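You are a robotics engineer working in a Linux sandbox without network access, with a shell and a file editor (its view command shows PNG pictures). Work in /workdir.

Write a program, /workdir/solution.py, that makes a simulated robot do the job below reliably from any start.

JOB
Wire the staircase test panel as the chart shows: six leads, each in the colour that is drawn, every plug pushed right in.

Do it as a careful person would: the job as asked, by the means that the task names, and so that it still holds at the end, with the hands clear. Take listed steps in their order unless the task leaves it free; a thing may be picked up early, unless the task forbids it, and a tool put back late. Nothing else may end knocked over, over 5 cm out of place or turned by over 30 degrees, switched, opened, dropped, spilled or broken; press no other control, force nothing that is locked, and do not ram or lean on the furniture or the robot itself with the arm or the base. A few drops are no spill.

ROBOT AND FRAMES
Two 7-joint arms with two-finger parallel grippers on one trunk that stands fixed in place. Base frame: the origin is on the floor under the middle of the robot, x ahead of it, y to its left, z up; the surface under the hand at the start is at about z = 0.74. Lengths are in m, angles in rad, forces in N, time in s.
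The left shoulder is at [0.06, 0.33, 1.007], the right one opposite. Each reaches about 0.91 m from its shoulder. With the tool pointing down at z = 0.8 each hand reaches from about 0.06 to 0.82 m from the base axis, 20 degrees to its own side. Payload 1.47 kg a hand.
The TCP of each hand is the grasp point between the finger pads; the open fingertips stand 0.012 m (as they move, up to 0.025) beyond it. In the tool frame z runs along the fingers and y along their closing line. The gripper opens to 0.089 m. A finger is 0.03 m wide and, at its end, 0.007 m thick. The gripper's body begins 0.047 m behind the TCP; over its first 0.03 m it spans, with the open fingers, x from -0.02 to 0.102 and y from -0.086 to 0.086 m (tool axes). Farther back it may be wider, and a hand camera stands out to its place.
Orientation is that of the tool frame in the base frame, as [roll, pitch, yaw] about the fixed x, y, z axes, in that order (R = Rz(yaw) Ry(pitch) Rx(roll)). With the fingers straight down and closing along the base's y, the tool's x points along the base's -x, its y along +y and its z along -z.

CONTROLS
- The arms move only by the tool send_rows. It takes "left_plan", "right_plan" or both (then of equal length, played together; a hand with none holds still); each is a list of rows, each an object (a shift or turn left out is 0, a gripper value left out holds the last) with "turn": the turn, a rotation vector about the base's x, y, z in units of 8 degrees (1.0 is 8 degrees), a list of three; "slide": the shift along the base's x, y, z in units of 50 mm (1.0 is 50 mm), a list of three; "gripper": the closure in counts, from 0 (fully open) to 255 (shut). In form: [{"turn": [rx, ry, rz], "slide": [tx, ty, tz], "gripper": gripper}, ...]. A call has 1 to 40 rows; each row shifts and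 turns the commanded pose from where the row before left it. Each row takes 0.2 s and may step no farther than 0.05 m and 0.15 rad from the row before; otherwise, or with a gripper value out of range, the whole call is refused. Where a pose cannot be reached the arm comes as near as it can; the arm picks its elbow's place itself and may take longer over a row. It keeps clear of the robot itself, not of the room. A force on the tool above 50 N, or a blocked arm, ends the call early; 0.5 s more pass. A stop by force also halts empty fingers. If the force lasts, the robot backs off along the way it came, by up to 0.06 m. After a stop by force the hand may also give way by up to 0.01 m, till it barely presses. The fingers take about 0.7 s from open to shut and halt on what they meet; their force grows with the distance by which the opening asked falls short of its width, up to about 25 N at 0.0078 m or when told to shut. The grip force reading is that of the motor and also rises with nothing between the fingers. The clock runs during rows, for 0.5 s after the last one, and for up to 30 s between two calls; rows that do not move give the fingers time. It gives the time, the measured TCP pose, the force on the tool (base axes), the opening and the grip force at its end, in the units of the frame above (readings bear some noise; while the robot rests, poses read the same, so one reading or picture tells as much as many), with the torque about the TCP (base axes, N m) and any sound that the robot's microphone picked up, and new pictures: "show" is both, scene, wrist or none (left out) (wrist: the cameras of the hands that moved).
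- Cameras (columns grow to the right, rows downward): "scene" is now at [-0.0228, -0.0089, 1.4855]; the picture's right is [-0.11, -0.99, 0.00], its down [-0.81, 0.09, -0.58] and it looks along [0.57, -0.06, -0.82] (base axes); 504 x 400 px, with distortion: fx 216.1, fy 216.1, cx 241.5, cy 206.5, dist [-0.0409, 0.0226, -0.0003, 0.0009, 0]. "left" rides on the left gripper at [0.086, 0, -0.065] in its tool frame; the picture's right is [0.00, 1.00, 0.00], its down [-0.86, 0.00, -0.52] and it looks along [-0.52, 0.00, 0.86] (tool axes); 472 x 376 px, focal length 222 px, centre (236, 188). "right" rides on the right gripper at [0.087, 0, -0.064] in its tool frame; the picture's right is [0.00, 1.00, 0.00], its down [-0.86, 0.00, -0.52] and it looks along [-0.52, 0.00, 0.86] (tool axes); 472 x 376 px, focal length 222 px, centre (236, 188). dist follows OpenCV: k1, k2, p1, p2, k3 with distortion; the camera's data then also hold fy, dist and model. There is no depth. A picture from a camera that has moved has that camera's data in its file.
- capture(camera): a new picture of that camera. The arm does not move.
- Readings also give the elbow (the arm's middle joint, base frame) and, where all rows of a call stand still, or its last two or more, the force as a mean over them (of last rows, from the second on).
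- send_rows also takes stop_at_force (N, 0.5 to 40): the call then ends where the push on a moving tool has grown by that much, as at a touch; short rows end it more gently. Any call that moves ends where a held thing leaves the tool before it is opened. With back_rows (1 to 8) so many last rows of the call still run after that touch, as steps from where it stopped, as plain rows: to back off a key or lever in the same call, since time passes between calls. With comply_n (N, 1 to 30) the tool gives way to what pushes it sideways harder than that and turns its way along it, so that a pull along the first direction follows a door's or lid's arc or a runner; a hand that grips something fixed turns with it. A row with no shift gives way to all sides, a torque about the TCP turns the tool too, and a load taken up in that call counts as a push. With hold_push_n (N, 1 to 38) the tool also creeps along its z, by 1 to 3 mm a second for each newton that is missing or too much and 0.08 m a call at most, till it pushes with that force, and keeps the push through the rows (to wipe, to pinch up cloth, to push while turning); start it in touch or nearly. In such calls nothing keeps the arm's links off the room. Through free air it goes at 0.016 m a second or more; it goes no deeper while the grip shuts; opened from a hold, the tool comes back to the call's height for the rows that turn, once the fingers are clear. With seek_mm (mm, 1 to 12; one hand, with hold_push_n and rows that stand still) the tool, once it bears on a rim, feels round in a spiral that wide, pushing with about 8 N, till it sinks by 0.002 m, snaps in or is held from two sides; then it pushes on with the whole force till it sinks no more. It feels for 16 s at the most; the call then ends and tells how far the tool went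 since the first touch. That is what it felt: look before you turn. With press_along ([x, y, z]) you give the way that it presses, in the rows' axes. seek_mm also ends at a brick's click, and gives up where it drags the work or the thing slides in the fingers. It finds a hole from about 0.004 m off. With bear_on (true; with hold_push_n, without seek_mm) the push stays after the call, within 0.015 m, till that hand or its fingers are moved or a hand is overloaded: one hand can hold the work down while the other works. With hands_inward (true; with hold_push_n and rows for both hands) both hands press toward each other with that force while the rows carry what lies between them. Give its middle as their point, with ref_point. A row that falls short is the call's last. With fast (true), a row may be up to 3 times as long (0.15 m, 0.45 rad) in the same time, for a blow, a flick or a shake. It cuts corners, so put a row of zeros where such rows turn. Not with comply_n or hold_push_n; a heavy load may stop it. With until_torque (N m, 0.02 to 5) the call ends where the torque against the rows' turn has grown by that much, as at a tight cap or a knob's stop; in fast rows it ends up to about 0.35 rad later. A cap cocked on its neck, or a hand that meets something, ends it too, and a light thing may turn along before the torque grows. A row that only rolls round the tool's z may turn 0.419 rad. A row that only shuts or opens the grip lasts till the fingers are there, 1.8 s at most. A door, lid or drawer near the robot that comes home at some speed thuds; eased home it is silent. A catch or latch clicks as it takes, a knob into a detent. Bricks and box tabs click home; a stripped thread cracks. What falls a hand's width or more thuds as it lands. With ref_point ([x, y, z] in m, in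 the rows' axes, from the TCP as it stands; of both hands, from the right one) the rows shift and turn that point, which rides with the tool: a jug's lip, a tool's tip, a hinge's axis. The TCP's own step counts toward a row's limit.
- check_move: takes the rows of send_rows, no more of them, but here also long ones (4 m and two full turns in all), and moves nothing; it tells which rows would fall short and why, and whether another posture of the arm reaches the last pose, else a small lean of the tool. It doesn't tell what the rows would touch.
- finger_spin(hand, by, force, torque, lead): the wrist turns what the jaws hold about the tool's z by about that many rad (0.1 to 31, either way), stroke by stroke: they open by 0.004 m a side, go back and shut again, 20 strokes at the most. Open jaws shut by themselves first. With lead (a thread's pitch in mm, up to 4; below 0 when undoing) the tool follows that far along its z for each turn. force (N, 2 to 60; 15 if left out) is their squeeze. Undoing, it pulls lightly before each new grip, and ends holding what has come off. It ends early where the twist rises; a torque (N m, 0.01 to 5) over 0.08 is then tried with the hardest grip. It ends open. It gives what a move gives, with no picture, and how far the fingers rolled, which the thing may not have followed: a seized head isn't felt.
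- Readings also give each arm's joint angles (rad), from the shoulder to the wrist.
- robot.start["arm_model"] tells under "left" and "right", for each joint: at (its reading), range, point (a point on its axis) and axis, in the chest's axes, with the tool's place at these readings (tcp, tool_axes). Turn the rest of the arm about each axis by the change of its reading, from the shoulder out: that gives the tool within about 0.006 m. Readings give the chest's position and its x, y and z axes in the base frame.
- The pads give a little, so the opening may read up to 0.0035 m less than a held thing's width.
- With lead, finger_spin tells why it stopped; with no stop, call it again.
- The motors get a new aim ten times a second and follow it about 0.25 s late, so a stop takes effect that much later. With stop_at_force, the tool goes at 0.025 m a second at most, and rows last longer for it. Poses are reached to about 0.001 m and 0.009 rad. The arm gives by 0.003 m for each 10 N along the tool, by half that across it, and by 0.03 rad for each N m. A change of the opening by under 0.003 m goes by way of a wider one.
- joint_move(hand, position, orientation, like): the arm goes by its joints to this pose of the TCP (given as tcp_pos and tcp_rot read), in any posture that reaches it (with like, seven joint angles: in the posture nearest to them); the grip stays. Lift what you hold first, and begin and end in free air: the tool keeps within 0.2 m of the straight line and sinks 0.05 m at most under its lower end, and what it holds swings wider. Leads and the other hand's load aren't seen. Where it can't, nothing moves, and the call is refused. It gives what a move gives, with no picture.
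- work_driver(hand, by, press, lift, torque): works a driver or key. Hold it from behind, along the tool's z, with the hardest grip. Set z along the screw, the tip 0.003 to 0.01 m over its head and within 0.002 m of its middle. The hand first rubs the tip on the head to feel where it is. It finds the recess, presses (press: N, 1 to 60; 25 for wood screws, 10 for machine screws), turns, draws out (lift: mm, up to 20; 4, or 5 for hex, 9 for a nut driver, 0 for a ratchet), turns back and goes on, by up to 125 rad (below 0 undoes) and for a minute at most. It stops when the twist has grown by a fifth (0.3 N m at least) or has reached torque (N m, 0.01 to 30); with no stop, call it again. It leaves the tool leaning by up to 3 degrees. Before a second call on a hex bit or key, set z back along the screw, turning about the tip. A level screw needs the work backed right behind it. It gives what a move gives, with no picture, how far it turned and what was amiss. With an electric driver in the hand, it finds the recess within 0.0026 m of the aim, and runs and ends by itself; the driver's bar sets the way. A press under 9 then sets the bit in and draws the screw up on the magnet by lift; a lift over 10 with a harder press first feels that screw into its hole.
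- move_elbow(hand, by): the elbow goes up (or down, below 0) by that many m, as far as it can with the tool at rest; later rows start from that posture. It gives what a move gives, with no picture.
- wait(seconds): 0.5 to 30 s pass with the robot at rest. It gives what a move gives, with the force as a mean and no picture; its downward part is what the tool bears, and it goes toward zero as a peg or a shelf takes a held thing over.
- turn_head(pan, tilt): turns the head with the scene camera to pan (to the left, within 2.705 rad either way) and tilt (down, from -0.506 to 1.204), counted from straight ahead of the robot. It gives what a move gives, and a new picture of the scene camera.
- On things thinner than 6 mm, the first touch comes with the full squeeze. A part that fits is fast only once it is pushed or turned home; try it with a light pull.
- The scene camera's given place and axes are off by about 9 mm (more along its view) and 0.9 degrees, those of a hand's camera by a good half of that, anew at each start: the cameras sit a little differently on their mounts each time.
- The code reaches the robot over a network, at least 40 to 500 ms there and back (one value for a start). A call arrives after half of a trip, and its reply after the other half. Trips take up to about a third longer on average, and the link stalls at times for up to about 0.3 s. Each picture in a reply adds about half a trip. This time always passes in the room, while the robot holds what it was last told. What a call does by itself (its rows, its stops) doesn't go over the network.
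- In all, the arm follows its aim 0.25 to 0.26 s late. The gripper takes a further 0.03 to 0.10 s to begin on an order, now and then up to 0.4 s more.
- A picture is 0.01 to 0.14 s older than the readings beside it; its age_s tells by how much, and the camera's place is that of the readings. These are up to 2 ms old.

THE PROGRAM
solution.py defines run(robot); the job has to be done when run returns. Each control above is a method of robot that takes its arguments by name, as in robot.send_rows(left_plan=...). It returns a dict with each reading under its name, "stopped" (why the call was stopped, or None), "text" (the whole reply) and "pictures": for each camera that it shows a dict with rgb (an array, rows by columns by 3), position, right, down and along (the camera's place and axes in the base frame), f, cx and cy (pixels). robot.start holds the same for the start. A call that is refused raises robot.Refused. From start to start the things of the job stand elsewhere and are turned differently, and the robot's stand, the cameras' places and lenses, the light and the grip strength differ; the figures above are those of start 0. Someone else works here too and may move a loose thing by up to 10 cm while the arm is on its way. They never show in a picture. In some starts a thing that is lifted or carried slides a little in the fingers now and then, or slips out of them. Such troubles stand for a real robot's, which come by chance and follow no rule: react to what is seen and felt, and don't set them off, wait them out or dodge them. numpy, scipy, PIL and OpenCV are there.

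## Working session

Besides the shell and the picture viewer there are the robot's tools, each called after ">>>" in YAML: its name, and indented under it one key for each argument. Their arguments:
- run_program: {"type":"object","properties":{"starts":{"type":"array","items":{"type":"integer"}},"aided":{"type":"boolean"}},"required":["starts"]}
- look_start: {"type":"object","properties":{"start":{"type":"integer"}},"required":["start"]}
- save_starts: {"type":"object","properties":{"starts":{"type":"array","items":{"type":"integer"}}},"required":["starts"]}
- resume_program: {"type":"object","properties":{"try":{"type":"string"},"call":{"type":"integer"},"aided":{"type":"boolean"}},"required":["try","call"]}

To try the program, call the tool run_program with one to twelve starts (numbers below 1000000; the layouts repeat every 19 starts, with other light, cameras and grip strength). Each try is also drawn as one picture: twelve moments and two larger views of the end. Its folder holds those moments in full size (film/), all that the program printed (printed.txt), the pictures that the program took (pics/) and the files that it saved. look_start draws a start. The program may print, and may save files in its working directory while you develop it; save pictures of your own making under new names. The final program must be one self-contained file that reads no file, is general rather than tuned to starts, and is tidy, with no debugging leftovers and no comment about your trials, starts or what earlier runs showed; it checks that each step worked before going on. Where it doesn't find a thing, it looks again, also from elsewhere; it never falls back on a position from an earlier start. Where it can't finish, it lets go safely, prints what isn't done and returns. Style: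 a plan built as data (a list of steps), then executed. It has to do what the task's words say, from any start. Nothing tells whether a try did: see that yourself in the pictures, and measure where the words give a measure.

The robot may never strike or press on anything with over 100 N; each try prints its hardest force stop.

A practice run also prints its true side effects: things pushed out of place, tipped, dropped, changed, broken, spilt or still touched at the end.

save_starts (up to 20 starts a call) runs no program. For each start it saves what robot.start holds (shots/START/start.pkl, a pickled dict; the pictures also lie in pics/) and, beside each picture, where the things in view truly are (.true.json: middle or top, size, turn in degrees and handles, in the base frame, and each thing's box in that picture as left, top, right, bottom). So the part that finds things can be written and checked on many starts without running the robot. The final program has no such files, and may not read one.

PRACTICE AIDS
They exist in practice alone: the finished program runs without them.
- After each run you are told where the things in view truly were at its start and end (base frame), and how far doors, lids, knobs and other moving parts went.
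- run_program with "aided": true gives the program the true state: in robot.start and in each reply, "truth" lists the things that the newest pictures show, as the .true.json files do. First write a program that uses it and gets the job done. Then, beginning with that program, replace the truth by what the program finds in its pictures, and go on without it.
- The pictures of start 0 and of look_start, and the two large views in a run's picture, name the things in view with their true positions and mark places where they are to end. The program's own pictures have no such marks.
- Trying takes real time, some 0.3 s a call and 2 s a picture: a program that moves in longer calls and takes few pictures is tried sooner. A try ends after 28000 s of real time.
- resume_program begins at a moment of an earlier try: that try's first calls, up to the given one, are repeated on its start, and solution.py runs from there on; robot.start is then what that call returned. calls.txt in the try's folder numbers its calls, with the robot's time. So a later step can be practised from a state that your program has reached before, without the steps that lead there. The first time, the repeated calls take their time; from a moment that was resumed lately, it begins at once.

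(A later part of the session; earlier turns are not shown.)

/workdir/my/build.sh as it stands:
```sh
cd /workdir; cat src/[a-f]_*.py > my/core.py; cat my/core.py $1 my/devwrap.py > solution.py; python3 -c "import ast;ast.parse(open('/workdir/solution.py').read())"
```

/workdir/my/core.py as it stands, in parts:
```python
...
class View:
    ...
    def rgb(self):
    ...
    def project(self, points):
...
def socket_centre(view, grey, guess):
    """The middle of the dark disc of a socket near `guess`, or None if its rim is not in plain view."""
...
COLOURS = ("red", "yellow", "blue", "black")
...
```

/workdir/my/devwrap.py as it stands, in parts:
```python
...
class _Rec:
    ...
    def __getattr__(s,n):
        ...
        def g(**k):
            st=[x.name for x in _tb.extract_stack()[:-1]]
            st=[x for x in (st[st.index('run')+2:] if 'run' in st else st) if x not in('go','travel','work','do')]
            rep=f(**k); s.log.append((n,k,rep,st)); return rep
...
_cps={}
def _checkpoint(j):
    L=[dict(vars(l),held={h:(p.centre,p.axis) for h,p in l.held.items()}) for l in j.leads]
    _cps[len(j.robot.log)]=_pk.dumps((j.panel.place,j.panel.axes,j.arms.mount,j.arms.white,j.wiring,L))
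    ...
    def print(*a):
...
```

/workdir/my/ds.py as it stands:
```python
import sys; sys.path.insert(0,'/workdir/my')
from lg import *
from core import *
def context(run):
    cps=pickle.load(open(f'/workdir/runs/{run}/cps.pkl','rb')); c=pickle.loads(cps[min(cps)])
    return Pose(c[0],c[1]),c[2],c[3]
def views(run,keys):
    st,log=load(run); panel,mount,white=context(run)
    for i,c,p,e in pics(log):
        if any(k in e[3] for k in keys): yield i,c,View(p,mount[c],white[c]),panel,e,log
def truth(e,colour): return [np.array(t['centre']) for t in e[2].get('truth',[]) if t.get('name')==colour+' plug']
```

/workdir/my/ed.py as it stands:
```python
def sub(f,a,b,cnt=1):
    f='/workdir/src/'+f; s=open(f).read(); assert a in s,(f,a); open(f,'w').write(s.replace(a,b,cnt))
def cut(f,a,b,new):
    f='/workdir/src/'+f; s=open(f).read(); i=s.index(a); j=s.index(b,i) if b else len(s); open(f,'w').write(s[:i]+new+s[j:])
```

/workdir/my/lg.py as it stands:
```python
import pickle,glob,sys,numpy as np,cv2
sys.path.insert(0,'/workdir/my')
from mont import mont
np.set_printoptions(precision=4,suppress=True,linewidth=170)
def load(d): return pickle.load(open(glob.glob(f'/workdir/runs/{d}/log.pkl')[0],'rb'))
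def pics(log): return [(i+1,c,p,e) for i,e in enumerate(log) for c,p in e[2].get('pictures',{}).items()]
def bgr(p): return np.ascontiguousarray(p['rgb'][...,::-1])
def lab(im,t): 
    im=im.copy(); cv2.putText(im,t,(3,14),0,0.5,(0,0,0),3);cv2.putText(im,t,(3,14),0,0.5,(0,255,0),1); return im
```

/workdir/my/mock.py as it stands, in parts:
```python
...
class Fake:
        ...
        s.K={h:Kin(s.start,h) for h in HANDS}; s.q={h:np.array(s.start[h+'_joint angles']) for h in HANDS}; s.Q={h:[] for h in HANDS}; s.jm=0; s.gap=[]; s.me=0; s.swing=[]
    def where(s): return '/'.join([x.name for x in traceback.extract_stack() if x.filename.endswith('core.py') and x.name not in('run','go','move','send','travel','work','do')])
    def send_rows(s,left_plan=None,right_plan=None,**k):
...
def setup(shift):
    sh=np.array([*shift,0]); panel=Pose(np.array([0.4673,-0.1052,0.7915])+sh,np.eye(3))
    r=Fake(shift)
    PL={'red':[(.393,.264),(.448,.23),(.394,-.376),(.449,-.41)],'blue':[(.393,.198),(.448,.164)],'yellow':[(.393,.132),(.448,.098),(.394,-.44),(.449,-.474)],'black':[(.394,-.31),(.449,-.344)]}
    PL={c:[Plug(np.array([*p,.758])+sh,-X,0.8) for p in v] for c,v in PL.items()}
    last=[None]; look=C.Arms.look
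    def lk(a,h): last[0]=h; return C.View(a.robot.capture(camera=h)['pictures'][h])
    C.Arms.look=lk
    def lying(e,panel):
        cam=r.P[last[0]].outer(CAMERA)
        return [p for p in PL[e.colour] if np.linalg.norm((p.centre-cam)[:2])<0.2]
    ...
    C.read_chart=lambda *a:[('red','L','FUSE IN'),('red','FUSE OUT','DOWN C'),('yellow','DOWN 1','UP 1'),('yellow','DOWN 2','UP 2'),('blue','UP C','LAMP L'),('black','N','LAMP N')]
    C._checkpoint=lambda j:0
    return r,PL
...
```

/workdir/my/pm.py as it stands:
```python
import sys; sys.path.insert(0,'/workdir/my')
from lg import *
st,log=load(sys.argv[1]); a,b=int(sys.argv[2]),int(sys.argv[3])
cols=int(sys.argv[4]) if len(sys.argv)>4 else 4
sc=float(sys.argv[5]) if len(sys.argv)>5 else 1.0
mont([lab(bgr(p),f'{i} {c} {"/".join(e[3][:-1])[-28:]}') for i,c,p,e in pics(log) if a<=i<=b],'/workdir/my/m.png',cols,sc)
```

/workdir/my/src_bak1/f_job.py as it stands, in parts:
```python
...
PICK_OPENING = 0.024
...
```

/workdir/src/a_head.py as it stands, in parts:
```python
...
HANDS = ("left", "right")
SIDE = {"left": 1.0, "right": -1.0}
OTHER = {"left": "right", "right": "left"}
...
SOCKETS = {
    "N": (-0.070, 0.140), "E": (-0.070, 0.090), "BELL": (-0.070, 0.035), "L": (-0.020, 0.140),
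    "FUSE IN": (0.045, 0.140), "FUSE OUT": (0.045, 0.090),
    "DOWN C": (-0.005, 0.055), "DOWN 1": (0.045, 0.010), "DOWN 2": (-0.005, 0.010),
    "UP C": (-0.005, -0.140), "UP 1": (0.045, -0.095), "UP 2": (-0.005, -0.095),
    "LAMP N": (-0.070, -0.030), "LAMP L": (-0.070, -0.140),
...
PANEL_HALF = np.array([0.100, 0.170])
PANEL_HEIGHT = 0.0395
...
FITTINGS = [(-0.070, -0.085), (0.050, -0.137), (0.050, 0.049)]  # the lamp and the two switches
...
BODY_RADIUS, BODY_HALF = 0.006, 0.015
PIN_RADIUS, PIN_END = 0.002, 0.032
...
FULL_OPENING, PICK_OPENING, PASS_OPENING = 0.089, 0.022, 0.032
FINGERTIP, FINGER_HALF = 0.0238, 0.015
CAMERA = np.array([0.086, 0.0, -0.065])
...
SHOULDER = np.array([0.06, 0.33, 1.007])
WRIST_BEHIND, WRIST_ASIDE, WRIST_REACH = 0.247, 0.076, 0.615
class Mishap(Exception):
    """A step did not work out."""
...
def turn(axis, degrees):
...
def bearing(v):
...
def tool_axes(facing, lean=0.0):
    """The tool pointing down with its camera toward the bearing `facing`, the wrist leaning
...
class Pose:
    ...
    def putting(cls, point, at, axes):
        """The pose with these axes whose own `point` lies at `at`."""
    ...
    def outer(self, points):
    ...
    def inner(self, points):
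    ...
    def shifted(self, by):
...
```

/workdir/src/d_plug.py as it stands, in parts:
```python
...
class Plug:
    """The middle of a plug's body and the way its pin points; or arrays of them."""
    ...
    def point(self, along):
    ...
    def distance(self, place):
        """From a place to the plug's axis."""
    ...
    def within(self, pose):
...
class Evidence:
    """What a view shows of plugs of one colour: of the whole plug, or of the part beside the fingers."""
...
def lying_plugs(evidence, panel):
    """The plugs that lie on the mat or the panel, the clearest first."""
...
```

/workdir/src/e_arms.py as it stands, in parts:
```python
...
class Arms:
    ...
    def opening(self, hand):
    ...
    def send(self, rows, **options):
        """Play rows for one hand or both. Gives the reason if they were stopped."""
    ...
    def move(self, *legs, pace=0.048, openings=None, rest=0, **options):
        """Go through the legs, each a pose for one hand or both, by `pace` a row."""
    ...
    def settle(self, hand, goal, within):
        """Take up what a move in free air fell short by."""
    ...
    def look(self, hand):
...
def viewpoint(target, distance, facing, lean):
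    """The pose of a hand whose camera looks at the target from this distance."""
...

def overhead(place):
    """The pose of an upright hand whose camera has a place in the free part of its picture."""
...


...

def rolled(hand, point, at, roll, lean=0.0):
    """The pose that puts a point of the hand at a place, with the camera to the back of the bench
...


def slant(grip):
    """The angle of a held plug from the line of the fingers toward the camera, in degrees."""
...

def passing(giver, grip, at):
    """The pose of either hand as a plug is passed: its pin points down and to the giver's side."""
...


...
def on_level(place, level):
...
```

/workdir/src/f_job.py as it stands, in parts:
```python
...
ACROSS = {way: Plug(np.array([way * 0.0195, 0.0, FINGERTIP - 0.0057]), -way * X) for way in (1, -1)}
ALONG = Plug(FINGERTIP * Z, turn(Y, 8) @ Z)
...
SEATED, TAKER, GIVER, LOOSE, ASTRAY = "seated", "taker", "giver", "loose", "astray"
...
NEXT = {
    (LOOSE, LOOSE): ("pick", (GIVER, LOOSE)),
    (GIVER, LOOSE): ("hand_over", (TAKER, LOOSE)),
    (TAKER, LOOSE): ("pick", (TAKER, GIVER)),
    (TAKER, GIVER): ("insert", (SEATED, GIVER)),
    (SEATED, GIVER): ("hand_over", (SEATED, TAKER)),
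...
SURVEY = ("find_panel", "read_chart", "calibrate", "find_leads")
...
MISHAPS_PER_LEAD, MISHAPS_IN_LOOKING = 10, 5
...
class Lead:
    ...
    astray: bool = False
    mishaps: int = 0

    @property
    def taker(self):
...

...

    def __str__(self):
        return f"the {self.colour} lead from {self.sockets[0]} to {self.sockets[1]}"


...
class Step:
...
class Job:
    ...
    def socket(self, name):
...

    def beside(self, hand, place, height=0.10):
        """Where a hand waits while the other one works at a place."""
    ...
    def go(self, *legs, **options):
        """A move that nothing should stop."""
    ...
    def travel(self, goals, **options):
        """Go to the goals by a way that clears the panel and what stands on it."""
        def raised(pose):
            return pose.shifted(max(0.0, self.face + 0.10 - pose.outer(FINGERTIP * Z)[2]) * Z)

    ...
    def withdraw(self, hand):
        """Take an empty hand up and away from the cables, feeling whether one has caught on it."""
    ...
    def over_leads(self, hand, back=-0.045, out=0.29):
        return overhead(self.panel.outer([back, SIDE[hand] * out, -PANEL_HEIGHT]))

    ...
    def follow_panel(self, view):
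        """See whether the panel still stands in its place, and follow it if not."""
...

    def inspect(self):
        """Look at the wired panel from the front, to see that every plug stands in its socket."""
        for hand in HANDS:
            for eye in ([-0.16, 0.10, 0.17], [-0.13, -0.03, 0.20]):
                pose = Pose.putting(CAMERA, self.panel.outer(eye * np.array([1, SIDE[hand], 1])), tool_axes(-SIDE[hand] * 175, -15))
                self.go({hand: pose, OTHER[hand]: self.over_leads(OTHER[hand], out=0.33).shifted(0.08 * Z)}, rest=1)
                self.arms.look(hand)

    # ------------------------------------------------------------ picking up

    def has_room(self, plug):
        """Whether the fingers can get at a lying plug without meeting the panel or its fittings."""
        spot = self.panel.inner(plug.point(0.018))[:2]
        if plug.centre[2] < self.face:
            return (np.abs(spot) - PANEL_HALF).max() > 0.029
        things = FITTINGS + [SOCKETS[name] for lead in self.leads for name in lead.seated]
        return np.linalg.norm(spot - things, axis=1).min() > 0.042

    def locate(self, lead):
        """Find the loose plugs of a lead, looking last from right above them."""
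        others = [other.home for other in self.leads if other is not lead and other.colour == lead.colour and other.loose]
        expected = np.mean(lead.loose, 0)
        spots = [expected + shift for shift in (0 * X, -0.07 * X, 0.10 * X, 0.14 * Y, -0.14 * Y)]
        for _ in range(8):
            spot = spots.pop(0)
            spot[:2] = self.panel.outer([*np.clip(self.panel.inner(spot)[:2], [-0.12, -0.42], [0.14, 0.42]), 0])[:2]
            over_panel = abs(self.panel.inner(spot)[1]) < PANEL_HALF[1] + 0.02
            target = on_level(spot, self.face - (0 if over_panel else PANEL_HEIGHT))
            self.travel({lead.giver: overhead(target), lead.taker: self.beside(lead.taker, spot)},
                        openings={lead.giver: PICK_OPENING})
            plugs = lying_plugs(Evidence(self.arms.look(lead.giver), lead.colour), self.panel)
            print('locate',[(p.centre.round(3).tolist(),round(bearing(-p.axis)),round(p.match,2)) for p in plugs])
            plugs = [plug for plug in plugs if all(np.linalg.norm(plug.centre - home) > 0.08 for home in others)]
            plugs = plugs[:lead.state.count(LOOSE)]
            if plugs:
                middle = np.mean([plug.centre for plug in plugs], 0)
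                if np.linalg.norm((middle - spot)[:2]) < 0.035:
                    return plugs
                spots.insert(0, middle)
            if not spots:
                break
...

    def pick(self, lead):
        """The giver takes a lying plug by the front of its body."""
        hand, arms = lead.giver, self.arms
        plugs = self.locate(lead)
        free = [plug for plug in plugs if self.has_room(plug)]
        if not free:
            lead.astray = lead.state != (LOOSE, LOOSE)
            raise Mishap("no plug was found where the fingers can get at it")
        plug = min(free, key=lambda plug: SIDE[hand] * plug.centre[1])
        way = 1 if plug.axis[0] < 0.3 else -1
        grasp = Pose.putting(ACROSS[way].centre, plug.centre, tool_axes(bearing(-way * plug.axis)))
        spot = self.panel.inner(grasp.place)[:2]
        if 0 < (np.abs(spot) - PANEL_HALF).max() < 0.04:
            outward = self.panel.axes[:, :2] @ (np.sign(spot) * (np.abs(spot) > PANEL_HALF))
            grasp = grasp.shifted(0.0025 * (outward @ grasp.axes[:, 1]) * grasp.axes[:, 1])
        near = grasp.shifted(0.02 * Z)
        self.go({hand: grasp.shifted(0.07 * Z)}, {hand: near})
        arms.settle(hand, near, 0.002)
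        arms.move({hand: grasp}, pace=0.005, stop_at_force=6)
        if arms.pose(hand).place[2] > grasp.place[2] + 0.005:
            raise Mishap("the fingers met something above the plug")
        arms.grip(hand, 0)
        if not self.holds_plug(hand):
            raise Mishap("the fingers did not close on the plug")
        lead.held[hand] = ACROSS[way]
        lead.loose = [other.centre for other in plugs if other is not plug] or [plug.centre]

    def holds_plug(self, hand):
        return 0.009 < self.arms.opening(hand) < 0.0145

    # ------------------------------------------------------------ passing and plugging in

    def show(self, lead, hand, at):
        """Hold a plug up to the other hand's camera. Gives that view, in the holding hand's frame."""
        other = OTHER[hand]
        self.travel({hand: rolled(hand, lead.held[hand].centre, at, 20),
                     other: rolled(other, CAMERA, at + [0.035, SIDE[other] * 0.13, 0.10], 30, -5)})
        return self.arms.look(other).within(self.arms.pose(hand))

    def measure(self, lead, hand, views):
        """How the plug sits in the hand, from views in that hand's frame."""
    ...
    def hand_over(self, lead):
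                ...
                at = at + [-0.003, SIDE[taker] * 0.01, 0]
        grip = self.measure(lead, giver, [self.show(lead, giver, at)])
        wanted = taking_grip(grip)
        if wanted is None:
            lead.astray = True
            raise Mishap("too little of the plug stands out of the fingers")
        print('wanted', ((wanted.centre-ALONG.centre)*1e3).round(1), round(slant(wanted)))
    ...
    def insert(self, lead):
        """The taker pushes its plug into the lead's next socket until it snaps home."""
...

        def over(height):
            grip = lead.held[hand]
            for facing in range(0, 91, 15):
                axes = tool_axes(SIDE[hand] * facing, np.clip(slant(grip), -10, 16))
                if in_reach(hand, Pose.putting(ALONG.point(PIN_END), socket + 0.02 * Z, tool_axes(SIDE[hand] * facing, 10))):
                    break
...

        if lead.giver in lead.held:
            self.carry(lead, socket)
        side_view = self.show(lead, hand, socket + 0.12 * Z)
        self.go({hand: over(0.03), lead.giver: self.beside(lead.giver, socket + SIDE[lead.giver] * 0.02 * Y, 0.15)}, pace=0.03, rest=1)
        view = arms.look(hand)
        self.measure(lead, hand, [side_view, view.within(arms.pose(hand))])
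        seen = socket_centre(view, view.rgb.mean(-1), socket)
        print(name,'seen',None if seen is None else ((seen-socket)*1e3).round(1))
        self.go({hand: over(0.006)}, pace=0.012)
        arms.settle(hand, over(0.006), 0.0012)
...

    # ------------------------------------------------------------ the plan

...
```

```bash
cd /workdir/my && python3 - <<'E'
from ed import *
f='f_job.py'
cut(f,'    def inspect(self)','    def pick(self','''    def inspect(self):
        """Look at the wired panel from the front, to see that every plug stands in its socket."""
        for hand in HANDS:
            self.travel({hand: self.aside(hand), OTHER[hand]: self.aside(OTHER[hand])}, openings={hand: FULL_OPENING})
            for facing in (-120, -165):
                self.go({hand: viewpoint(self.panel.place, 0.35, SIDE[hand] * facing, 14)}, rest=1)
                self.arms.look(hand)

    def stand_clear(self):
        self.travel({hand: self.aside(hand) for hand in HANDS})

    # ------------------------------------------------------------ picking up and laying down

    def room(self, plug):
        """How much room the fingers have round a lying plug; below 0 they cannot get at it."""
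        plug = plug.within(self.panel)
        spot = plug.point(ACROSS[1].centre[0])[:2]
        if plug.centre[2] < 0:
            return (np.abs(spot) - PANEL_HALF).max() - 0.029
        things = np.array([(*fitting, 0.018) for fitting in FITTINGS]
                          + [(*SOCKETS[name], 0.010) for lead in self.leads for name in lead.seated])
        offsets = np.abs((things[:, :2] - spot) @ turn(Z, bearing(plug.axis))[:2, :2]) - [FINGER_HALF, 0.022]
        return (np.linalg.norm(np.maximum(offsets, 0), axis=1) - things[:, 2]).min()

    def own_plugs(self, lead, view):
        """The loose plugs of a lead that a view shows."""
        plugs = lying_plugs(Evidence(view, lead.colour), self.panel)
        print('locate',[(p.centre.round(3).tolist(),round(bearing(-p.axis)),round(p.match,2)) for p in plugs])
        for other in self.leads:
            for name in other.seated if other.colour == lead.colour else []:
                pixel = view.project(self.seated(name).centre)
                plugs = [plug for plug in plugs if plug.distance(view.on_level(pixel, plug.centre[2])) > 0.008]
            if other is not lead and other.colour == lead.colour and LOOSE in other.state:
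                plugs = [plug for plug in plugs if plug.distance(other.home) > 0.08]
        return plugs[:lead.state.count(LOOSE)]

    def locate(self, lead):
        """Find the loose plugs of a lead, looking last from right above them."""
        expected = np.mean(lead.loose, 0)
        spots = [expected + shift for shift in (0 * X, -0.07 * X, 0.10 * X, 0.12 * Y, -0.12 * Y)]
        for _ in range(8):
            local = np.clip(self.panel.inner(spots.pop(0)), [-0.12, -0.40, 0], [0.14, 0.40, 0])
            spot = self.panel.outer(local - PANEL_HEIGHT * Z * (abs(local[1]) > PANEL_HALF[1] + 0.02))
            self.travel({lead.giver: overhead(lead.giver, spot), lead.taker: self.beside(lead.taker, spot)},
                        openings={lead.giver: PICK_OPENING})
            plugs = self.own_plugs(lead, self.arms.look(lead.giver))
            if plugs:
                middle = np.mean([plug.centre for plug in plugs if plug.distance(plugs[0].centre) < 0.08], 0)
                if np.linalg.norm((middle - spot)[:2]) < 0.04:
                    return plugs
                spots.insert(0, middle)
            if not spots:
                break
        return []

''')
cut(f,'    def pick(self','    # ------------------------------------------------------------ passing','''    def pick(self, lead):
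        """The giver takes a lying plug by the front of its body."""
        hand, arms = lead.giver, self.arms
        plugs = self.locate(lead)
        free = [plug for plug in plugs if self.room(plug) > 0 and in_reach(hand, picking(plug)[1], 0.015)]
        if not free:
            lead.astray = lead.state != (LOOSE, LOOSE)
            raise Mishap("no plug was found where the fingers can get at it")
        plug = min(free, key=lambda plug: SIDE[hand] * plug.centre[1])
        grip, grasp = picking(plug)
        spot = self.panel.inner(grasp.place)[:2]
        if self.room(plug) < 0.011:
            outward = self.panel.axes[:, :2] @ (np.sign(spot) * (np.abs(spot) > PANEL_HALF))
            grasp = grasp.shifted(0.0025 * (outward @ grasp.axes[:, 1]) * grasp.axes[:, 1])
        near = grasp.shifted(0.02 * Z)
        self.go({hand: grasp.shifted(0.07 * Z)}, {hand: near})
        arms.settle(hand, near, 0.002)
        arms.move({hand: grasp}, pace=0.005, stop_at_force=6)
        if arms.pose(hand).place[2] > grasp.place[2] + 0.005:
            raise Mishap("the fingers met something above the plug")
        arms.grip(hand, 0)
        if not self.holds_plug(hand):
            raise Mishap("the fingers did not close on the plug")
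        lead.held[hand] = grip
        lead.loose = [other.centre for other in plugs if other is not plug] or [plug.centre]

    def holds_plug(self, hand):
        return 0.009 < self.arms.opening(hand) < 0.0145

    def lane(self, lead, back, out=0.0):
        """A place on the strip of the mat where a lead lay."""
        across = np.clip(abs(self.panel.inner(lead.home)[1]), 0.245, 0.34) + out
        return self.panel.outer([back, SIDE[lead.giver] * across, -PANEL_HEIGHT])

    def free_place(self, lead, hand):
        """Where a hand can lay a plug so that it is easy to pick up again."""
        if hand == lead.giver and not lead.seated and len(lead.held) == 1:
            return self.lane(lead, -0.02, 0.025)
        places = [self.panel.outer([back, across, 0.0])
                  for back in np.linspace(-0.06, 0.04, 11) for across in np.linspace(-0.11, 0.11, 23)]
        return max(places, key=lambda place: self.room(Plug(place + BODY_RADIUS * Z, -X)) - 0.2 * place[0])

    def set_down(self, lead, hand):
        """Lay a held plug down and let go of it."""
        grip, place, other = lead.held[hand], self.free_place(lead, hand), OTHER[hand]
        pose = rolled(hand, grip.centre, place, 0)
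        pose = pose.shifted((place[2] + 0.003 - pose.outer([grip.point(PIN_END), FINGERTIP * Z])[:, 2].min()) * Z)
        self.travel({hand: pose.shifted(0.05 * Z), other: self.beside(other, place, 0.15)})
        self.arms.move({hand: pose}, stop_at_force=4)
        self.arms.grip(hand, PASS_OPENING)
        lead.lose(hand, place)
        self.withdraw(hand)

    def put_back(self, lead):
        """The giver lifts the whole lead clear and lays it out on the mat again."""
        hand, centre = lead.giver, lead.held[lead.giver].centre
        self.travel({lead.taker: self.aside(lead.taker)})
        hanging = rolled(hand, centre, self.lane(lead, -0.05, -0.01) + 0.56 * Z, 0, -30)
        self.go({hand: self.arms.aim[hand].shifted(0.08 * Z)}, {hand: hanging}, stop_at_force=7)
        self.go({hand: hanging.shifted(-0.14 * Z)}, {hand: rolled(hand, centre, self.lane(lead, 0.08) + 0.2 * Z, 0)}, pace=0.015)
        lead.loose = [self.lane(lead, -0.04, -0.01)]
        lead.astray = False
        self.set_down(lead, hand)

''')
cut(f,'        def over(height):','        if lead.giver in lead.held:','''        def over(height):
            grip = lead.held[hand]
            return Pose.putting(grip.point(PIN_END), socket + height * Z, upright(hand, socket, slant(grip)))

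''')
sub(f,'''        side_view = self.show(lead, hand, socket + 0.12 * Z)
''','''        side_view = self.show(lead, hand, socket + 0.12 * Z)
        self.follow_panel(side_view)
        side_view = side_view.within(arms.pose(hand))
''')
sub(f,'''Gives that view, in the holding hand's frame."""''','''Gives that camera's view."""''')
sub(f,'return self.arms.look(other).within(self.arms.pose(hand))','return self.arms.look(other)')
sub(f,'[self.show(lead, giver, at)])','[self.show(lead, giver, at).within(arms.pose(giver))])')
sub(f,'''            lead.astray = True
            raise Mishap("too little''','''            self.set_down(lead, giver)
            raise Mishap("too little''')
cut(f,'        seen = socket_centre(view, view.rgb.mean(-1), socket)','        self.go({hand: over(0.006)}','''        self.follow_panel(view)
''')
cut(f,'    # ------------------------------------------------------------ the plan',None,'''    def unplug(self, lead):
        """The giver draws the lead's seated plug out again."""
        hand, arms = lead.giver, self.arms
        plug = self.seated(lead.seated[0])
        axes = turn(Z, SIDE[hand] * 25 * (lead.repeats % 2)) @ upright(hand, plug.centre, slant(ALONG))
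        grasp = Pose.putting(ALONG.centre, plug.centre, axes)
        self.travel({hand: grasp.shifted(0.08 * Z - 0.02 * axes[:, 0]), lead.taker: self.beside(lead.taker, plug.centre, 0.15)},
                    openings={hand: PASS_OPENING})
        self.go({hand: grasp.shifted(0.02 * Z - 0.02 * axes[:, 0])}, {hand: grasp}, stop_at_force=6)
        arms.grip(hand, 0)
        if not self.holds_plug(hand):
            raise Mishap("the fingers did not close on the seated plug")
        lead.seated.clear()
        lead.held[hand] = ALONG
        self.go({hand: grasp.shifted(0.03 * Z)}, pace=0.004)

    # ------------------------------------------------------------ the plan

    def plan(self):
        """The steps that are still to be done."""
        if self.mishaps >= MISHAPS_IN_LOOKING:
            return []
        steps = [Step(action) for action in SURVEY if action not in self.done]
        if steps:
            return steps
        for lead in self.leads:
            state = lead.state
            while state in NEXT and lead.mishaps < MISHAPS_PER_LEAD:
                action, state = NEXT[state]
                steps.append(Step(action, lead))
        return steps + [Step(action) for action in ("inspect", "stand_clear") if action not in self.done]

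    def execute(self, steps):
        """Do the steps in turn, up to the first that does not work out."""
        for step in steps:
            print('STEP', step.action, step.lead, round(self.arms.readings['time_s']))
            _checkpoint(self)
            try:
                if step.lead:
                    getattr(self, step.action)(step.lead)
                    step.lead.repeats = 0
                else:
                    getattr(self, step.action)()
                    self.done.add(step.action)
            except (Mishap, self.robot.Refused) as mishap:
                print('MISHAP', step.action, mishap)
                if step.lead:
                    self.recover(step.lead)
                else:
                    self.mishaps += 1
                return

    def recover(self, lead):
        """After a mishap, find out which hands still hold a plug and free the others. Plugs are laid
        down if the same step keeps failing."""
        arms = self.arms
        lead.mishaps += 1
        lead.repeats += 1
        arms.send({hand: [{}] * 4 for hand in HANDS})
        for hand in HANDS:
            if hand in lead.held and not self.holds_plug(hand):
                lead.lose(hand, arms.pose(hand).place)
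            if hand not in lead.held:
                arms.grip(hand, PASS_OPENING)
                arms.move({hand: arms.aim[hand].shifted(-0.04 * arms.aim[hand].axes[:, 2])}, stop_at_force=6)
        if lead.repeats >= 3 or lead.mishaps >= MISHAPS_PER_LEAD:
            for hand in list(lead.held):
                try:
                    self.set_down(lead, hand)
                except (Mishap, self.robot.Refused):
                    arms.grip(hand, PASS_OPENING)
                    lead.lose(hand, arms.pose(hand).place)

    def undone(self):
        """What is not done, in words."""
        if not self.done.issuperset(SURVEY):
            return ["no lead is plugged in: the panel or its chart could not be made out"]
        wired = [set(lead.seated) for lead in self.leads]
        return ([f"the {colour} lead from {a} to {b}" for colour, a, b in self.wiring if {a, b} not in wired]
                + ["the last look at the plugs"] * ("inspect" not in self.done))


def run(robot):
    job = Job(robot)
    while steps := job.plan():
        job.execute(steps)
    for item in job.undone():
        print("Not done:", item)
''')
sub(f,'''    mishaps: int = 0
''','''    mishaps: int = 0
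    repeats: int = 0
''')
sub(f,'''    def __str__(self):''','''    def lose(self, hand, place):
        """Note that a hand's plug now lies loose near a place."""
        self.loose = self.loose[:self.state.count(LOOSE)] + [place]
        self.held.pop(hand, None)
        self.astray = self.giver in self.held

    def __str__(self):''')
sub(f,'''    def beside(self, hand''','''    def seated(self, name):
        """A plug as it stands when it is right in this socket."""
        return Plug(self.socket(name) + 0.016 * Z, -Z)

    def aside(self, hand):
        """Where a hand is clear of everything."""
        return self.over_leads(hand).shifted(0.12 * Z)

    def beside(self, hand''')
sub(f,'overhead(self.panel.outer([back','overhead(hand, self.panel.outer([back')
sub(f,'self.face + 0.10 - pose.outer','self.face + 0.13 - pose.outer')
e='e_arms.py'
cut(e,'def overhead(place)','def rolled(','''def overhead(hand, place):
    """The pose of an upright hand whose camera has a place in the free part of its picture."""
    return rolled(hand, CAMERA, place + [0.045, 0.0, 0.20], 0, -4)


def in_reach(hand, pose, stretch=0.0):
    """Whether the arm's wrist stays well within its reach from the shoulder."""
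    shoulder = pose.inner(SHOULDER * [1, SIDE[hand], 1])
    return np.hypot(shoulder[2] + WRIST_BEHIND, np.hypot(*shoulder[:2]) - WRIST_ASIDE) < WRIST_REACH + stretch


''')
sub(e,'''def passing(giver''','''def picking(plug):
    """The grip on a lying plug and the pose of the hand that takes it."""
    way = 1 if plug.axis[0] < 0.3 else -1
    return ACROSS[way], Pose.putting(ACROSS[way].centre, plug.centre, tool_axes(bearing(-way * plug.axis)))


def upright(hand, socket, lean):
    """The axes of a hand over a socket: facing the back, or the arm's own side if its reach needs it."""
    for facing in SIDE[hand] * np.arange(0, 91, 15):
        if in_reach(hand, Pose.putting(ALONG.point(PIN_END), socket + 0.02 * Z, tool_axes(facing, 10))):
            break
    return tool_axes(facing, np.clip(lean, -10, 16))


def passing(giver''')
E
sh build.sh; sed -i "s/    C._checkpoint=lambda j:0/    C._checkpoint=lambda j:0; C.Job.follow_panel=lambda *a:0/; s/not in('run','go'/not in('run','execute','go'/" mock.py; sed -i "s/not in('go','travel'/not in('execute','go','travel'/" devwrap.py; sh build.sh; export OMP_NUM_THREADS=1 OPENBLAS_NUM_THREADS=1; timeout 500 python3 mock.py | grep -v '^    \[' | sed 's/np.float64//g' | cut -c1-300
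```

```text
[('the yellow lead from UP 1 to DOWN 1', 'left'), ('the yellow lead from DOWN 2 to UP 2', 'right'), ('the red lead from FUSE OUT to DOWN C', 'left'), ('the red lead from FUSE IN to L', 'right'), ('the black lead from N to LAMP N', 'right'), ('the blue lead from UP C to LAMP L', 'left')]
(0, 0) 514 215 61 {'pick/locate': (0.619), 'inspect': (0.656)}
{'read_chart': 2, 'calibrate': 27, 'find_leads': 1, 'pick/locate': 40, 'pick': 34, 'pick/grip': 11, 'hand_over/show': 25, 'hand_over': 68, 'hand_over/grip': 22, 'insert/carry': 21, 'insert/show': 31, 'insert': 71, 'insert/grip': 11, 'insert/withdraw': 72, 'inspect': 19, 'stand_clear': 5}
{'pick': 38, 'pick/grip': 41, 'hand_over/show': 32, 'hand_over': 7, 'hand_over/grip': 7, 'insert/show': 34, 'insert': 44, 'inspect': 8}
  left resets 10 max|q| [1.6 1.3 1.5 2.8 1.5 2.5 2.4] min j6 0.33 calibrate 7 swivel -166.0 169.0 short {'inspect', 'stand_clear'}
  right resets 10 max|q| [1.4 0.7 1.2 2.8 1.6 1.6 2.4] min j6 0.17 hand_over 83 swivel -25.0 11.0 short set()
(-0.05, 0) 508 215 61 {'inspect': (0.637)}
{'pick': 38, 'pick/grip': 41, 'hand_over/show': 32, 'hand_over': 7, 'hand_over/grip': 7, 'insert/show': 34, 'insert': 49, 'inspect': 8}
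  left resets 8 max|q| [1.4 1.  1.2 2.9 1.4 1.8 2.4] min j6 0.25 hand_over 50 swivel -58.0 22.0 short set()
  right resets 8 max|q| [1.4 0.9 1.2 3.  1.7 1.7 2.5] min j6 0.36 hand_over 83 swivel -33.0 19.0 short set()
(0.1, 0.05) 495 215 61 {'pick/locate': (0.621), 'hand_over/show': (0.618), 'insert/withdraw': (0.625), 'inspect': (0.662)}
{'pick': 38, 'pick/grip': 41, 'hand_over/show': 32, 'hand_over': 7, 'hand_over/grip': 7, 'insert/show': 34, 'insert': 38, 'inspect': 8}
  left resets 3 max|q| [1.4 1.1 0.9 2.5 1.3 1.9 2.5] min j6 0.41 calibrate 8 swivel -20.0 104.0 short {'inspect'}
  right resets 3 max|q| [1.5 0.9 1.  2.5 1.3 1.6 2.4] min j6 0.43 calibrate 3 swivel -21.0 22.0 short set()
```

```bash
cd /workdir/my && python3 - <<'E'
from ed import *
f='f_job.py'
cut(f,'''        for hand in HANDS:
            self.travel({hand: self.aside(hand), OTHER''','    # ------------------------------------------------------------ picking up and','''        self.travel({hand: self.aside(hand) for hand in HANDS}, openings=dict.fromkeys(HANDS, FULL_OPENING))
        self.go({hand: self.in_front(hand, 0.29) for hand in HANDS}, {hand: self.in_front(hand, 0.12) for hand in HANDS}, rest=1)
        views = [self.arms.look(hand) for hand in HANDS]

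    def stand_clear(self):
        self.go({hand: self.arms.aim[hand].shifted(0.06 * (Z + SIDE[hand] * Y)) for hand in HANDS})

''')
sub(f,'''    def beside(self, hand''','''    def in_front(self, hand, out):
        return viewpoint(self.panel.outer([-0.03, SIDE[hand] * out, 0.0]), 0.27, -SIDE[hand] * 175, 15)

    def beside(self, hand''')
E
sh build.sh; export OMP_NUM_THREADS=1 OPENBLAS_NUM_THREADS=1; timeout 500 python3 mock.py | grep -v '^    \[' | sed 's/np.float64//g' | cut -c1-300 | tail -n +2
```

```text
(0, 0) 493 211 59 {'pick/locate': (0.619)}
{'read_chart': 2, 'calibrate': 27, 'find_leads': 1, 'pick/locate': 40, 'pick': 34, 'pick/grip': 11, 'hand_over/show': 25, 'hand_over': 68, 'hand_over/grip': 22, 'insert/carry': 21, 'insert/show': 31, 'insert': 71, 'insert/grip': 11, 'insert/withdraw': 72, 'inspect': 8, 'stand_clear': 1}
{'pick': 38, 'pick/grip': 41, 'hand_over/show': 32, 'hand_over': 7, 'hand_over/grip': 7, 'insert/show': 34, 'insert': 44}
  left resets 8 max|q| [1.6 1.  1.3 2.8 1.4 1.3 2.4] min j6 0.33 calibrate 7 swivel -35.0 25.0 short set()
  right resets 8 max|q| [1.4 1.1 1.2 2.9 1.6 1.6 2.7] min j6 0.17 hand_over 83 swivel -41.0 11.0 short set()
(-0.05, 0) 493 211 59 {}
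{'pick': 38, 'pick/grip': 41, 'hand_over/show': 32, 'hand_over': 7, 'hand_over/grip': 7, 'insert/show': 34, 'insert': 49}
  left resets 8 max|q| [1.4 1.  1.2 2.9 1.4 1.4 2.4] min j6 0.25 hand_over 50 swivel -58.0 22.0 short set()
  right resets 8 max|q| [1.4 1.4 1.2 3.  1.7 1.7 2.6] min j6 0.36 hand_over 83 swivel -53.0 19.0 short set()
(0.1, 0.05) 479 211 59 {'pick/locate': (0.621), 'hand_over/show': (0.618), 'insert/withdraw': (0.625)}
{'pick': 38, 'pick/grip': 41, 'hand_over/show': 32, 'hand_over': 7, 'hand_over/grip': 7, 'insert/show': 34, 'insert': 38}
  left resets 3 max|q| [1.4 1.  0.9 2.6 1.3 1.5 2.6] min j6 0.41 calibrate 8 swivel -18.0 23.0 short set()
  right resets 3 max|q| [1.5 0.9 1.  2.6 1.3 1.6 2.8] min j6 0.43 calibrate 3 swivel -21.0 22.0 short set()
```

```bash
cd /workdir && cat > my/t11.py <<'E'
from ds import *
import core,time
j=Job.__new__(Job); got=[]
core.print=lambda *a: got.append(' '.join(map(str,a[1:])))
for run in sys.argv[1:]:
  for i,c,v,panel,e,log in views(run,('insert',)):
    j.panel=panel; t=time.time()
    try: j.follow_panel(v)
    except Mishap as m: got.append('MOVED')
    j.panel=Pose(panel.place+[0.03,-0.06,0],turn(Z,12))
    try: j.follow_panel(v); got[-1]='missed'
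    except Mishap as m: got[-1]=f'-> {((j.panel.place-panel.place)*1e3).round(1)[:2]} {bearing(j.panel.axes[:,0]):.1f}'
    print(i,c,*got,round(time.time()-t,1)); got.clear()
E
export OMP_NUM_THREADS=1 OPENBLAS_NUM_THREADS=1; timeout 250 python3 my/t11.py 010_start3
cat > my/t9.py <<'E'
from ds import *
rng=np.random.default_rng(0)
for run,ids in (('008_start0',(18,19,43,93)),('009_start2',(18,19,33)),('010_start3',(19,20,23,75,87,131,204,217,219,221,224,226))):
  for i,c,v,panel,e,log in views(run,('locate','find_leads')):
   if i in ids:
    o=[]
    for aug in range(4):
      im=v.picture['rgb'].astype(np.float32)
      if aug==1: im=cv2.GaussianBlur(im,(0,0),0.8)
      if aug==2: im=im*0.65+rng.normal(size=im.shape)*4
      if aug==3: im=im*1.35+rng.normal(size=im.shape)*4
      w=copy.copy(v); w.picture=dict(v.picture,rgb=np.clip(im,0,255).astype(np.uint8))
      o.append(''.join(str(len(lying_plugs(Evidence(w,col),panel))) for col in COLOURS))
    print(run[:3],i,*o,end=' | ')
E
timeout 300 python3 my/t9.py
```

```text
48 left 9 [0.1 0.1 0. ] -> [0.1 0.1] 0.1 0.7
50 right 8 [-0.1 -0.   0. ] -> [-0.1 -0. ] 0.0 0.7
65 left 12 [0.2 0.5 0. ] -> [0.2 0.5] 0.0 0.7
67 right 8 [ 0.3 -0.1  0. ] -> [ 0.2 -0.1] -0.0 0.7
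93 right 9 [-0.2 -0.   0. ] -> [-0.2 -0.1] 0.0 0.7
95 left 10 [0.2 0.1 0. ] -> [0.2 0.1] 0.0 0.6
108 right 9 [-0.2 -0.5  0. ] -> [-0.3 -0.5] 0.0 0.5
110 left 6 [0.1 0.1 0. ] -> [0.1 0.1] -0.0 0.5
137 left 7 [0.4 0.1 0. ] -> [0.5 0.1] 0.1 0.7
139 right 6 [ 0.2 -0.3  0. ] -> [ 0.1 -0.2] -0.0 0.7
152 left 8 [0.2 0.4 0. ] -> [0.3 0.4] 0.1 0.7
154 right 6 [-0.2 -0.1  0. ] -> [-0.2 -0.2] -0.0 0.7
180 right 3 [ 0.2 -0.1  0. ] -> [ 0.2 -0. ] 0.0 0.7
182 left 5 [0.4 0.1 0. ] -> [0.3 0. ] 0.0 0.7
195 right 6 [ 0.2 -0.1  0. ] -> [ 0.2 -0.1] 0.0 0.7
197 left 6 [ 0.1 -0.1  0. ] -> [ 0.2 -0. ] 0.1 0.7
230 right 5 [ 0.2 -0.2  0. ] -> [ 0.2 -0.3] -0.0 0.7
232 left 4 [0.2 0.5 0. ] -> [0.3 0.5] 0.0 0.7
008 18 2220 2220 2220 2220 | 008 19 2202 2202 2202 2202 | 008 43 2120 2120 2120 2120 | 008 93 2202 2202 2202 2202 | 009 18 2220 2220 2220 2220 | 009 19 2202 2202 2202 2202 | 009 33 2120 2120 2120 2120 | 010 19 2220 2220 2220 2220 | 010 20 2202 2202 2202 2202 | 010 23 2202 2202 2202 2202 | 010 75 2202 2202 2202 2202 | 010 87 2102 2102 2102 2102 | 010 131 1020 1020 1020 1020 | 010 204 0002 0002 0002 0002 | 010 217 0001 0001 0001 0001 | 010 219 0001 0001 0001 0001 | 010 221 0200 0200 0200 0200 | 010 224 0001 0001 0001 0001 | 010 226 0001 0001 0001 0001 | 
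```

>>> run_program:
  starts: [7]
  aided: true

```text
start 7: the program crashed; ended at 0 s after 0 calls; force stops 0; side effects: none; picture: runs/011_start7/film.png
truly, at the start (base frame, m): red test lead middle [0.638, 0.3, 0.754]; red plug middle [0.493, 0.314, 0.758], turned -90.0 degrees; red plug middle [0.548, 0.28, 0.758], turned -90.0 degrees; red test lead middle [0.639, -0.34, 0.754]; red plug middle [0.494, -0.326, 0.758], turned -90.0 degrees; red plug middle [0.549, -0.36, 0.758], turned -90.0 degrees; yellow test lead middle [0.638, 0.168, 0.754]; yellow plug middle [0.493, 0.182, 0.758], turned -90.0 degrees; yellow plug middle [0.548, 0.148, 0.758], turned -90.0 degrees; yellow test lead middle [0.638, -0.404, 0.754]; yellow plug middle [0.494, -0.39, 0.758], turned -90.0 degrees; yellow plug middle [0.549, -0.424, 0.758], turned -90.0 degrees; blue test lead middle [0.638, 0.234, 0.754]; blue plug middle [0.493, 0.248, 0.758], turned -90.0 degrees; blue plug middle [0.548, 0.214, 0.758], turned -90.0 degrees; black test lead middle [0.639, -0.274, 0.754]
truly, at the end (base frame, m): red test lead middle [0.638, 0.3, 0.754]; red plug middle [0.493, 0.314, 0.758], turned -90.0 degrees; red plug middle [0.548, 0.28, 0.758], turned -90.0 degrees; red test lead middle [0.639, -0.34, 0.754]; red plug middle [0.494, -0.326, 0.758], turned -90.0 degrees; red plug middle [0.549, -0.36, 0.758], turned -90.0 degrees; yellow test lead middle [0.638, 0.168, 0.754]; yellow plug middle [0.493, 0.182, 0.758], turned -90.0 degrees; yellow plug middle [0.548, 0.148, 0.758], turned -90.0 degrees; yellow test lead middle [0.638, -0.404, 0.754]; yellow plug middle [0.494, -0.39, 0.758], turned -90.0 degrees; yellow plug middle [0.549, -0.424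, 0.758], turned -90.0 degrees; blue test lead middle [0.638, 0.234, 0.754]; blue plug middle [0.493, 0.248, 0.758], turned -90.0 degrees; blue plug middle [0.548, 0.214, 0.758], turned -90.0 degrees; black test lead middle [0.639, -0.274, 0.754]
real 0 cpu 1 began 15:19:27
Traceback (most recent call last):
  File "solution.py", line 1182, in run
    try: _run(r)
         ~~~~^^^
  File "solution.py", line 1153, in run
    job.execute(steps)
    ~~~~~~~~~~~^^^^^^^
  File "solution.py", line 1104, in execute
    _checkpoint(self)
    ~~~~~~~~~~~^^^^^^
  File "solution.py", line 1174, in _checkpoint
    _cps[len(j.robot.log)]=_pk.dumps((j.panel.place,j.panel.axes,j.arms.mount,j.arms.white,j.wiring,L))
                                      ^^^^^^^^^^^^^
AttributeError: 'NoneType' object has no attribute 'place'
```

```bash
cd /workdir && sed -i 's/^def _checkpoint(j):/def _checkpoint(j):\n    if not j.leads: return/' my/devwrap.py && sh my/build.sh
```

```text
(no output)
```

>>> run_program:
  starts: [7]
  aided: true

```text
start 7: the program ran to its end; ended at 663 s after 289 calls; force stops 0; side effects: none; picture: runs/012_start7/film.png
truly, at the start (base frame, m): red test lead middle [0.638, 0.3, 0.754]; red plug middle [0.493, 0.314, 0.758], turned -90.0 degrees; red plug middle [0.548, 0.28, 0.758], turned -90.0 degrees; red test lead middle [0.639, -0.34, 0.754]; red plug middle [0.494, -0.326, 0.758], turned -90.0 degrees; red plug middle [0.549, -0.36, 0.758], turned -90.0 degrees; yellow test lead middle [0.638, 0.168, 0.754]; yellow plug middle [0.493, 0.182, 0.758], turned -90.0 degrees; yellow plug middle [0.548, 0.148, 0.758], turned -90.0 degrees; yellow test lead middle [0.638, -0.404, 0.754]; yellow plug middle [0.494,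 -0.39, 0.758], turned -90.0 degrees; yellow plug middle [0.549, -0.424, 0.758], turned -90.0 degrees; blue test lead middle [0.638, 0.234, 0.754]; blue plug middle [0.493, 0.248, 0.758], turned -90.0 degrees; blue plug middle [0.548, 0.214, 0.758], turned -90.0 degrees; black test lead middle [0.639, -0.274, 0.754]
truly, at the end (base frame, m): red test lead middle [0.653, -0.001, 0.834]; red plug middle [0.562, 0.0, 0.804], turned -147.0 degrees; red plug middle [0.612, 0.035, 0.804], turned -134.0 degrees; red test lead middle [0.604, 0.022, 0.861]; red plug middle [0.612, 0.085, 0.803], turned -90.0 degrees; red plug middle [0.547, 0.085, 0.804], turned -3.0 degrees; yellow test lead middle [0.678, -0.123, 0.832]; yellow plug middle [0.612, -0.045, 0.804], turned -136.0 degrees; yellow plug middle [0.612, -0.15, 0.804], turned -91.0 degrees; yellow test lead middle [0.625, -0.108, 0.832]; yellow plug middle [0.562, -0.045, 0.804], turned -90.0 degrees; yellow plug middle [0.562, -0.15, 0.804], turned 74.0 degrees; blue test lead middle [0.601, -0.189, 0.838]; blue plug middle [0.497, -0.195, 0.804], turned -136.0 degrees; blue plug middle [0.562, -0.195, 0.804], turned -90.0 degrees; black test lead middle [0.565, -0.005, 0.861]
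real 1443 cpu 24 began 15:19:59
```

```bash
cd /workdir && cat > my/sm.sh <<'E'
# compact summary of a run's out.txt
grep -v 'follow\|wanted\| \(left\|right\) \(red\|yellow\|blue\|black\)' /workdir/runs/$1/out.txt | sed 's/stopped in row.*//; s/ the / /; s/lead from .* to [A-Z0-9 ]* \([0-9]*\)$/\1/; s/  */ /g; s/, 0.758//g' | cut -c1-110 | awk '/STEP/{printf "\n%s", $0; next}{ $1=""; printf " |%s", $0}' | sed 's/STEP //'
E
sh my/sm.sh 012_start7; python3 my/pm.py 012_start7 284 290 2 1.6
```

```text
[0] find_panel None 0 | panel 0.5564576387405396
[0] read_chart None 0 | [('black', 'N', 'LAMP N'), ('red', 'L', 'FUSE IN'), ('red', 'FUSE OUT', 'DOWN C'), ('yellow', 'DOWN 1', 'U
[2] calibrate None 3 | cal [ 0.5665 -0.0552 0.7915] 0.08804155327484864
[18] find_leads None 42 | [('the yellow lead from UP 1 to DOWN 1', 'left'), ('the yellow lead from DOWN 2 to UP 2', 'right'), ('the
[21] pick yellow 44 | locate [([0.551, 0.148], 2, 0.85), ([0.497, 0.182], 0, 0.83)]
[26] hand_over yellow 62 | measure left [-1.2 0. 3.6] -0.3 0.87
[33] pick yellow 75 | locate [([0.485, 0.179], -53, 0.77)]
[39] insert yellow 88 | measure right [-1.4 0. -1.5] 1.8 0.48 | push [ 0.1 0.6 -16.2] [0.8, -0.3, 0.9] snap
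[48] hand_over yellow 115 | measure left [ 1.3 0. -1.5] 12.4 0.83
[55] insert yellow 127 | measure right [-1.2 0. -1.7] -0.0 0.57 | push [ 0.5 0.9 -15.5] [-0.1, -0.5, 0.1] snap
[65] pick yellow 152 | locate [([0.552, -0.424], 0, 0.85), ([0.497, -0.39], 1, 0.83)]
[70] hand_over yellow 162 | measure right [-2.3 0. 1.7] -0.1 0.91
[77] pick yellow 175 | locate [([0.548, -0.423], 61, 0.84)]
[82] insert yellow 187 | measure left [-1.3 0. -2.5] -2.3 0.54 | push [ 0.4 0.1 -15.8] [-0.1, 0.5, 0.5] snap
[92] hand_over yellow 214 | measure right [-1. 0. 1.3] 0.0 0.76
[99] insert yellow 227 | measure left [-2. 0. -1.8] 3.1 0.59 | push [ 1. -0.5 -15.8] [0.5, -0.8, -0.7] snap
[107] pick red 249 | locate [([0.551, 0.28], 0, 0.88), ([0.497, 0.314], 0, 0.86)]
[112] hand_over red 260 | measure left [-2.6 0. 1.4] 0.4 0.83
[120] pick red 274 | locate [([0.489, 0.311], -47, 0.86)]
[126] insert red 286 | measure right [-1.1 0. -2.1] 1.7 0.61 | push [ 0.5 1.1 -15.6] [0.6, 0.1, -0.1] snap
[136] hand_over red 312 | measure left [1.8 0. 1.2] 0.1 0.73
[143] insert red 325 | measure right [-1.7 0. -1.1] 0.9 0.63 | push [ 0.3 0.2 -16.1] [-1.7, -0.1, 1.4] snap
[152] pick red 349 | locate [([0.552, -0.36], 0, 0.87), ([0.497, -0.326], 0, 0.84)]
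[157] hand_over red 358 | measure right [-2.3 0. 1.6] 0.2 0.88
[165] pick red 372 | locate [([0.548, -0.36], 45, 0.87)]
[171] insert red 385 | measure left [-0.8 0. -1.6] -3.4 0.54 | push [ 0.3 0.5 -16.1] [0.3, -0.2, 0.2] snap
[181] hand_over red 414 | measure right [-1.2 0. 0.9] -0.2 0.91
[189] insert red 427 | measure left [-1.3 0. -2. ] 0.5 0.52 | push [ 0.8 0.2 -16. ] [0.2, 0.4, 0.3] snap
[198] pick black 451 | locate [([0.552, -0.294], 1, 0.84), ([0.497, -0.26], 0, 0.78), ([0.557, -0.259], -179, 0.53)]
[204] hand_over black 463 | measure right [-4.2 0. 1.1] -2.4 0.53
[212] pick black 477 | locate [([0.55, -0.294], 28, 0.81)]
[217] insert black 489 | measure left [ 0.5 0. -1. ] -1.3 0.51 | push [ 1.3 0.3 -17.1] [-0.2, 0.6, 0.7] snap
[227] hand_over black 516 | measure right [-0.8 0. 0.7] 1.0 0.86
[234] insert black 528 | measure left [-0.1 0. -1.3] -1.2 0.5 | push [ 1.3 0. -16.6] [-0.4, -0.2, 0.9] snap
[243] pick blue 552 | locate [([0.551, 0.214], 0, 0.87), ([0.497, 0.248], 0, 0.84)]
[248] hand_over blue 562 | measure left [-0.5 0. 1.7] 1.9 0.54
[255] pick blue 574 | locate [([0.484, 0.245], -57, 0.78)]
[260] insert blue 586 | measure right [-2. 0. -0.] 0.6 0.49 | push [ 0.2 0.7 -15.9] [0.2, -0.1, 1.0] snap
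[269] hand_over blue 613 | measure left [-0.9 0. -2.4] 17.3 0.91
[276] insert blue 626 | measure right [-1.5 0. -1.6] -1.7 0.51 | push [ 0.8 0.4 -15.8] [0.0, 0.2, 0.0] snap
[284] inspect None 651
[288] stand_clear None 660
```

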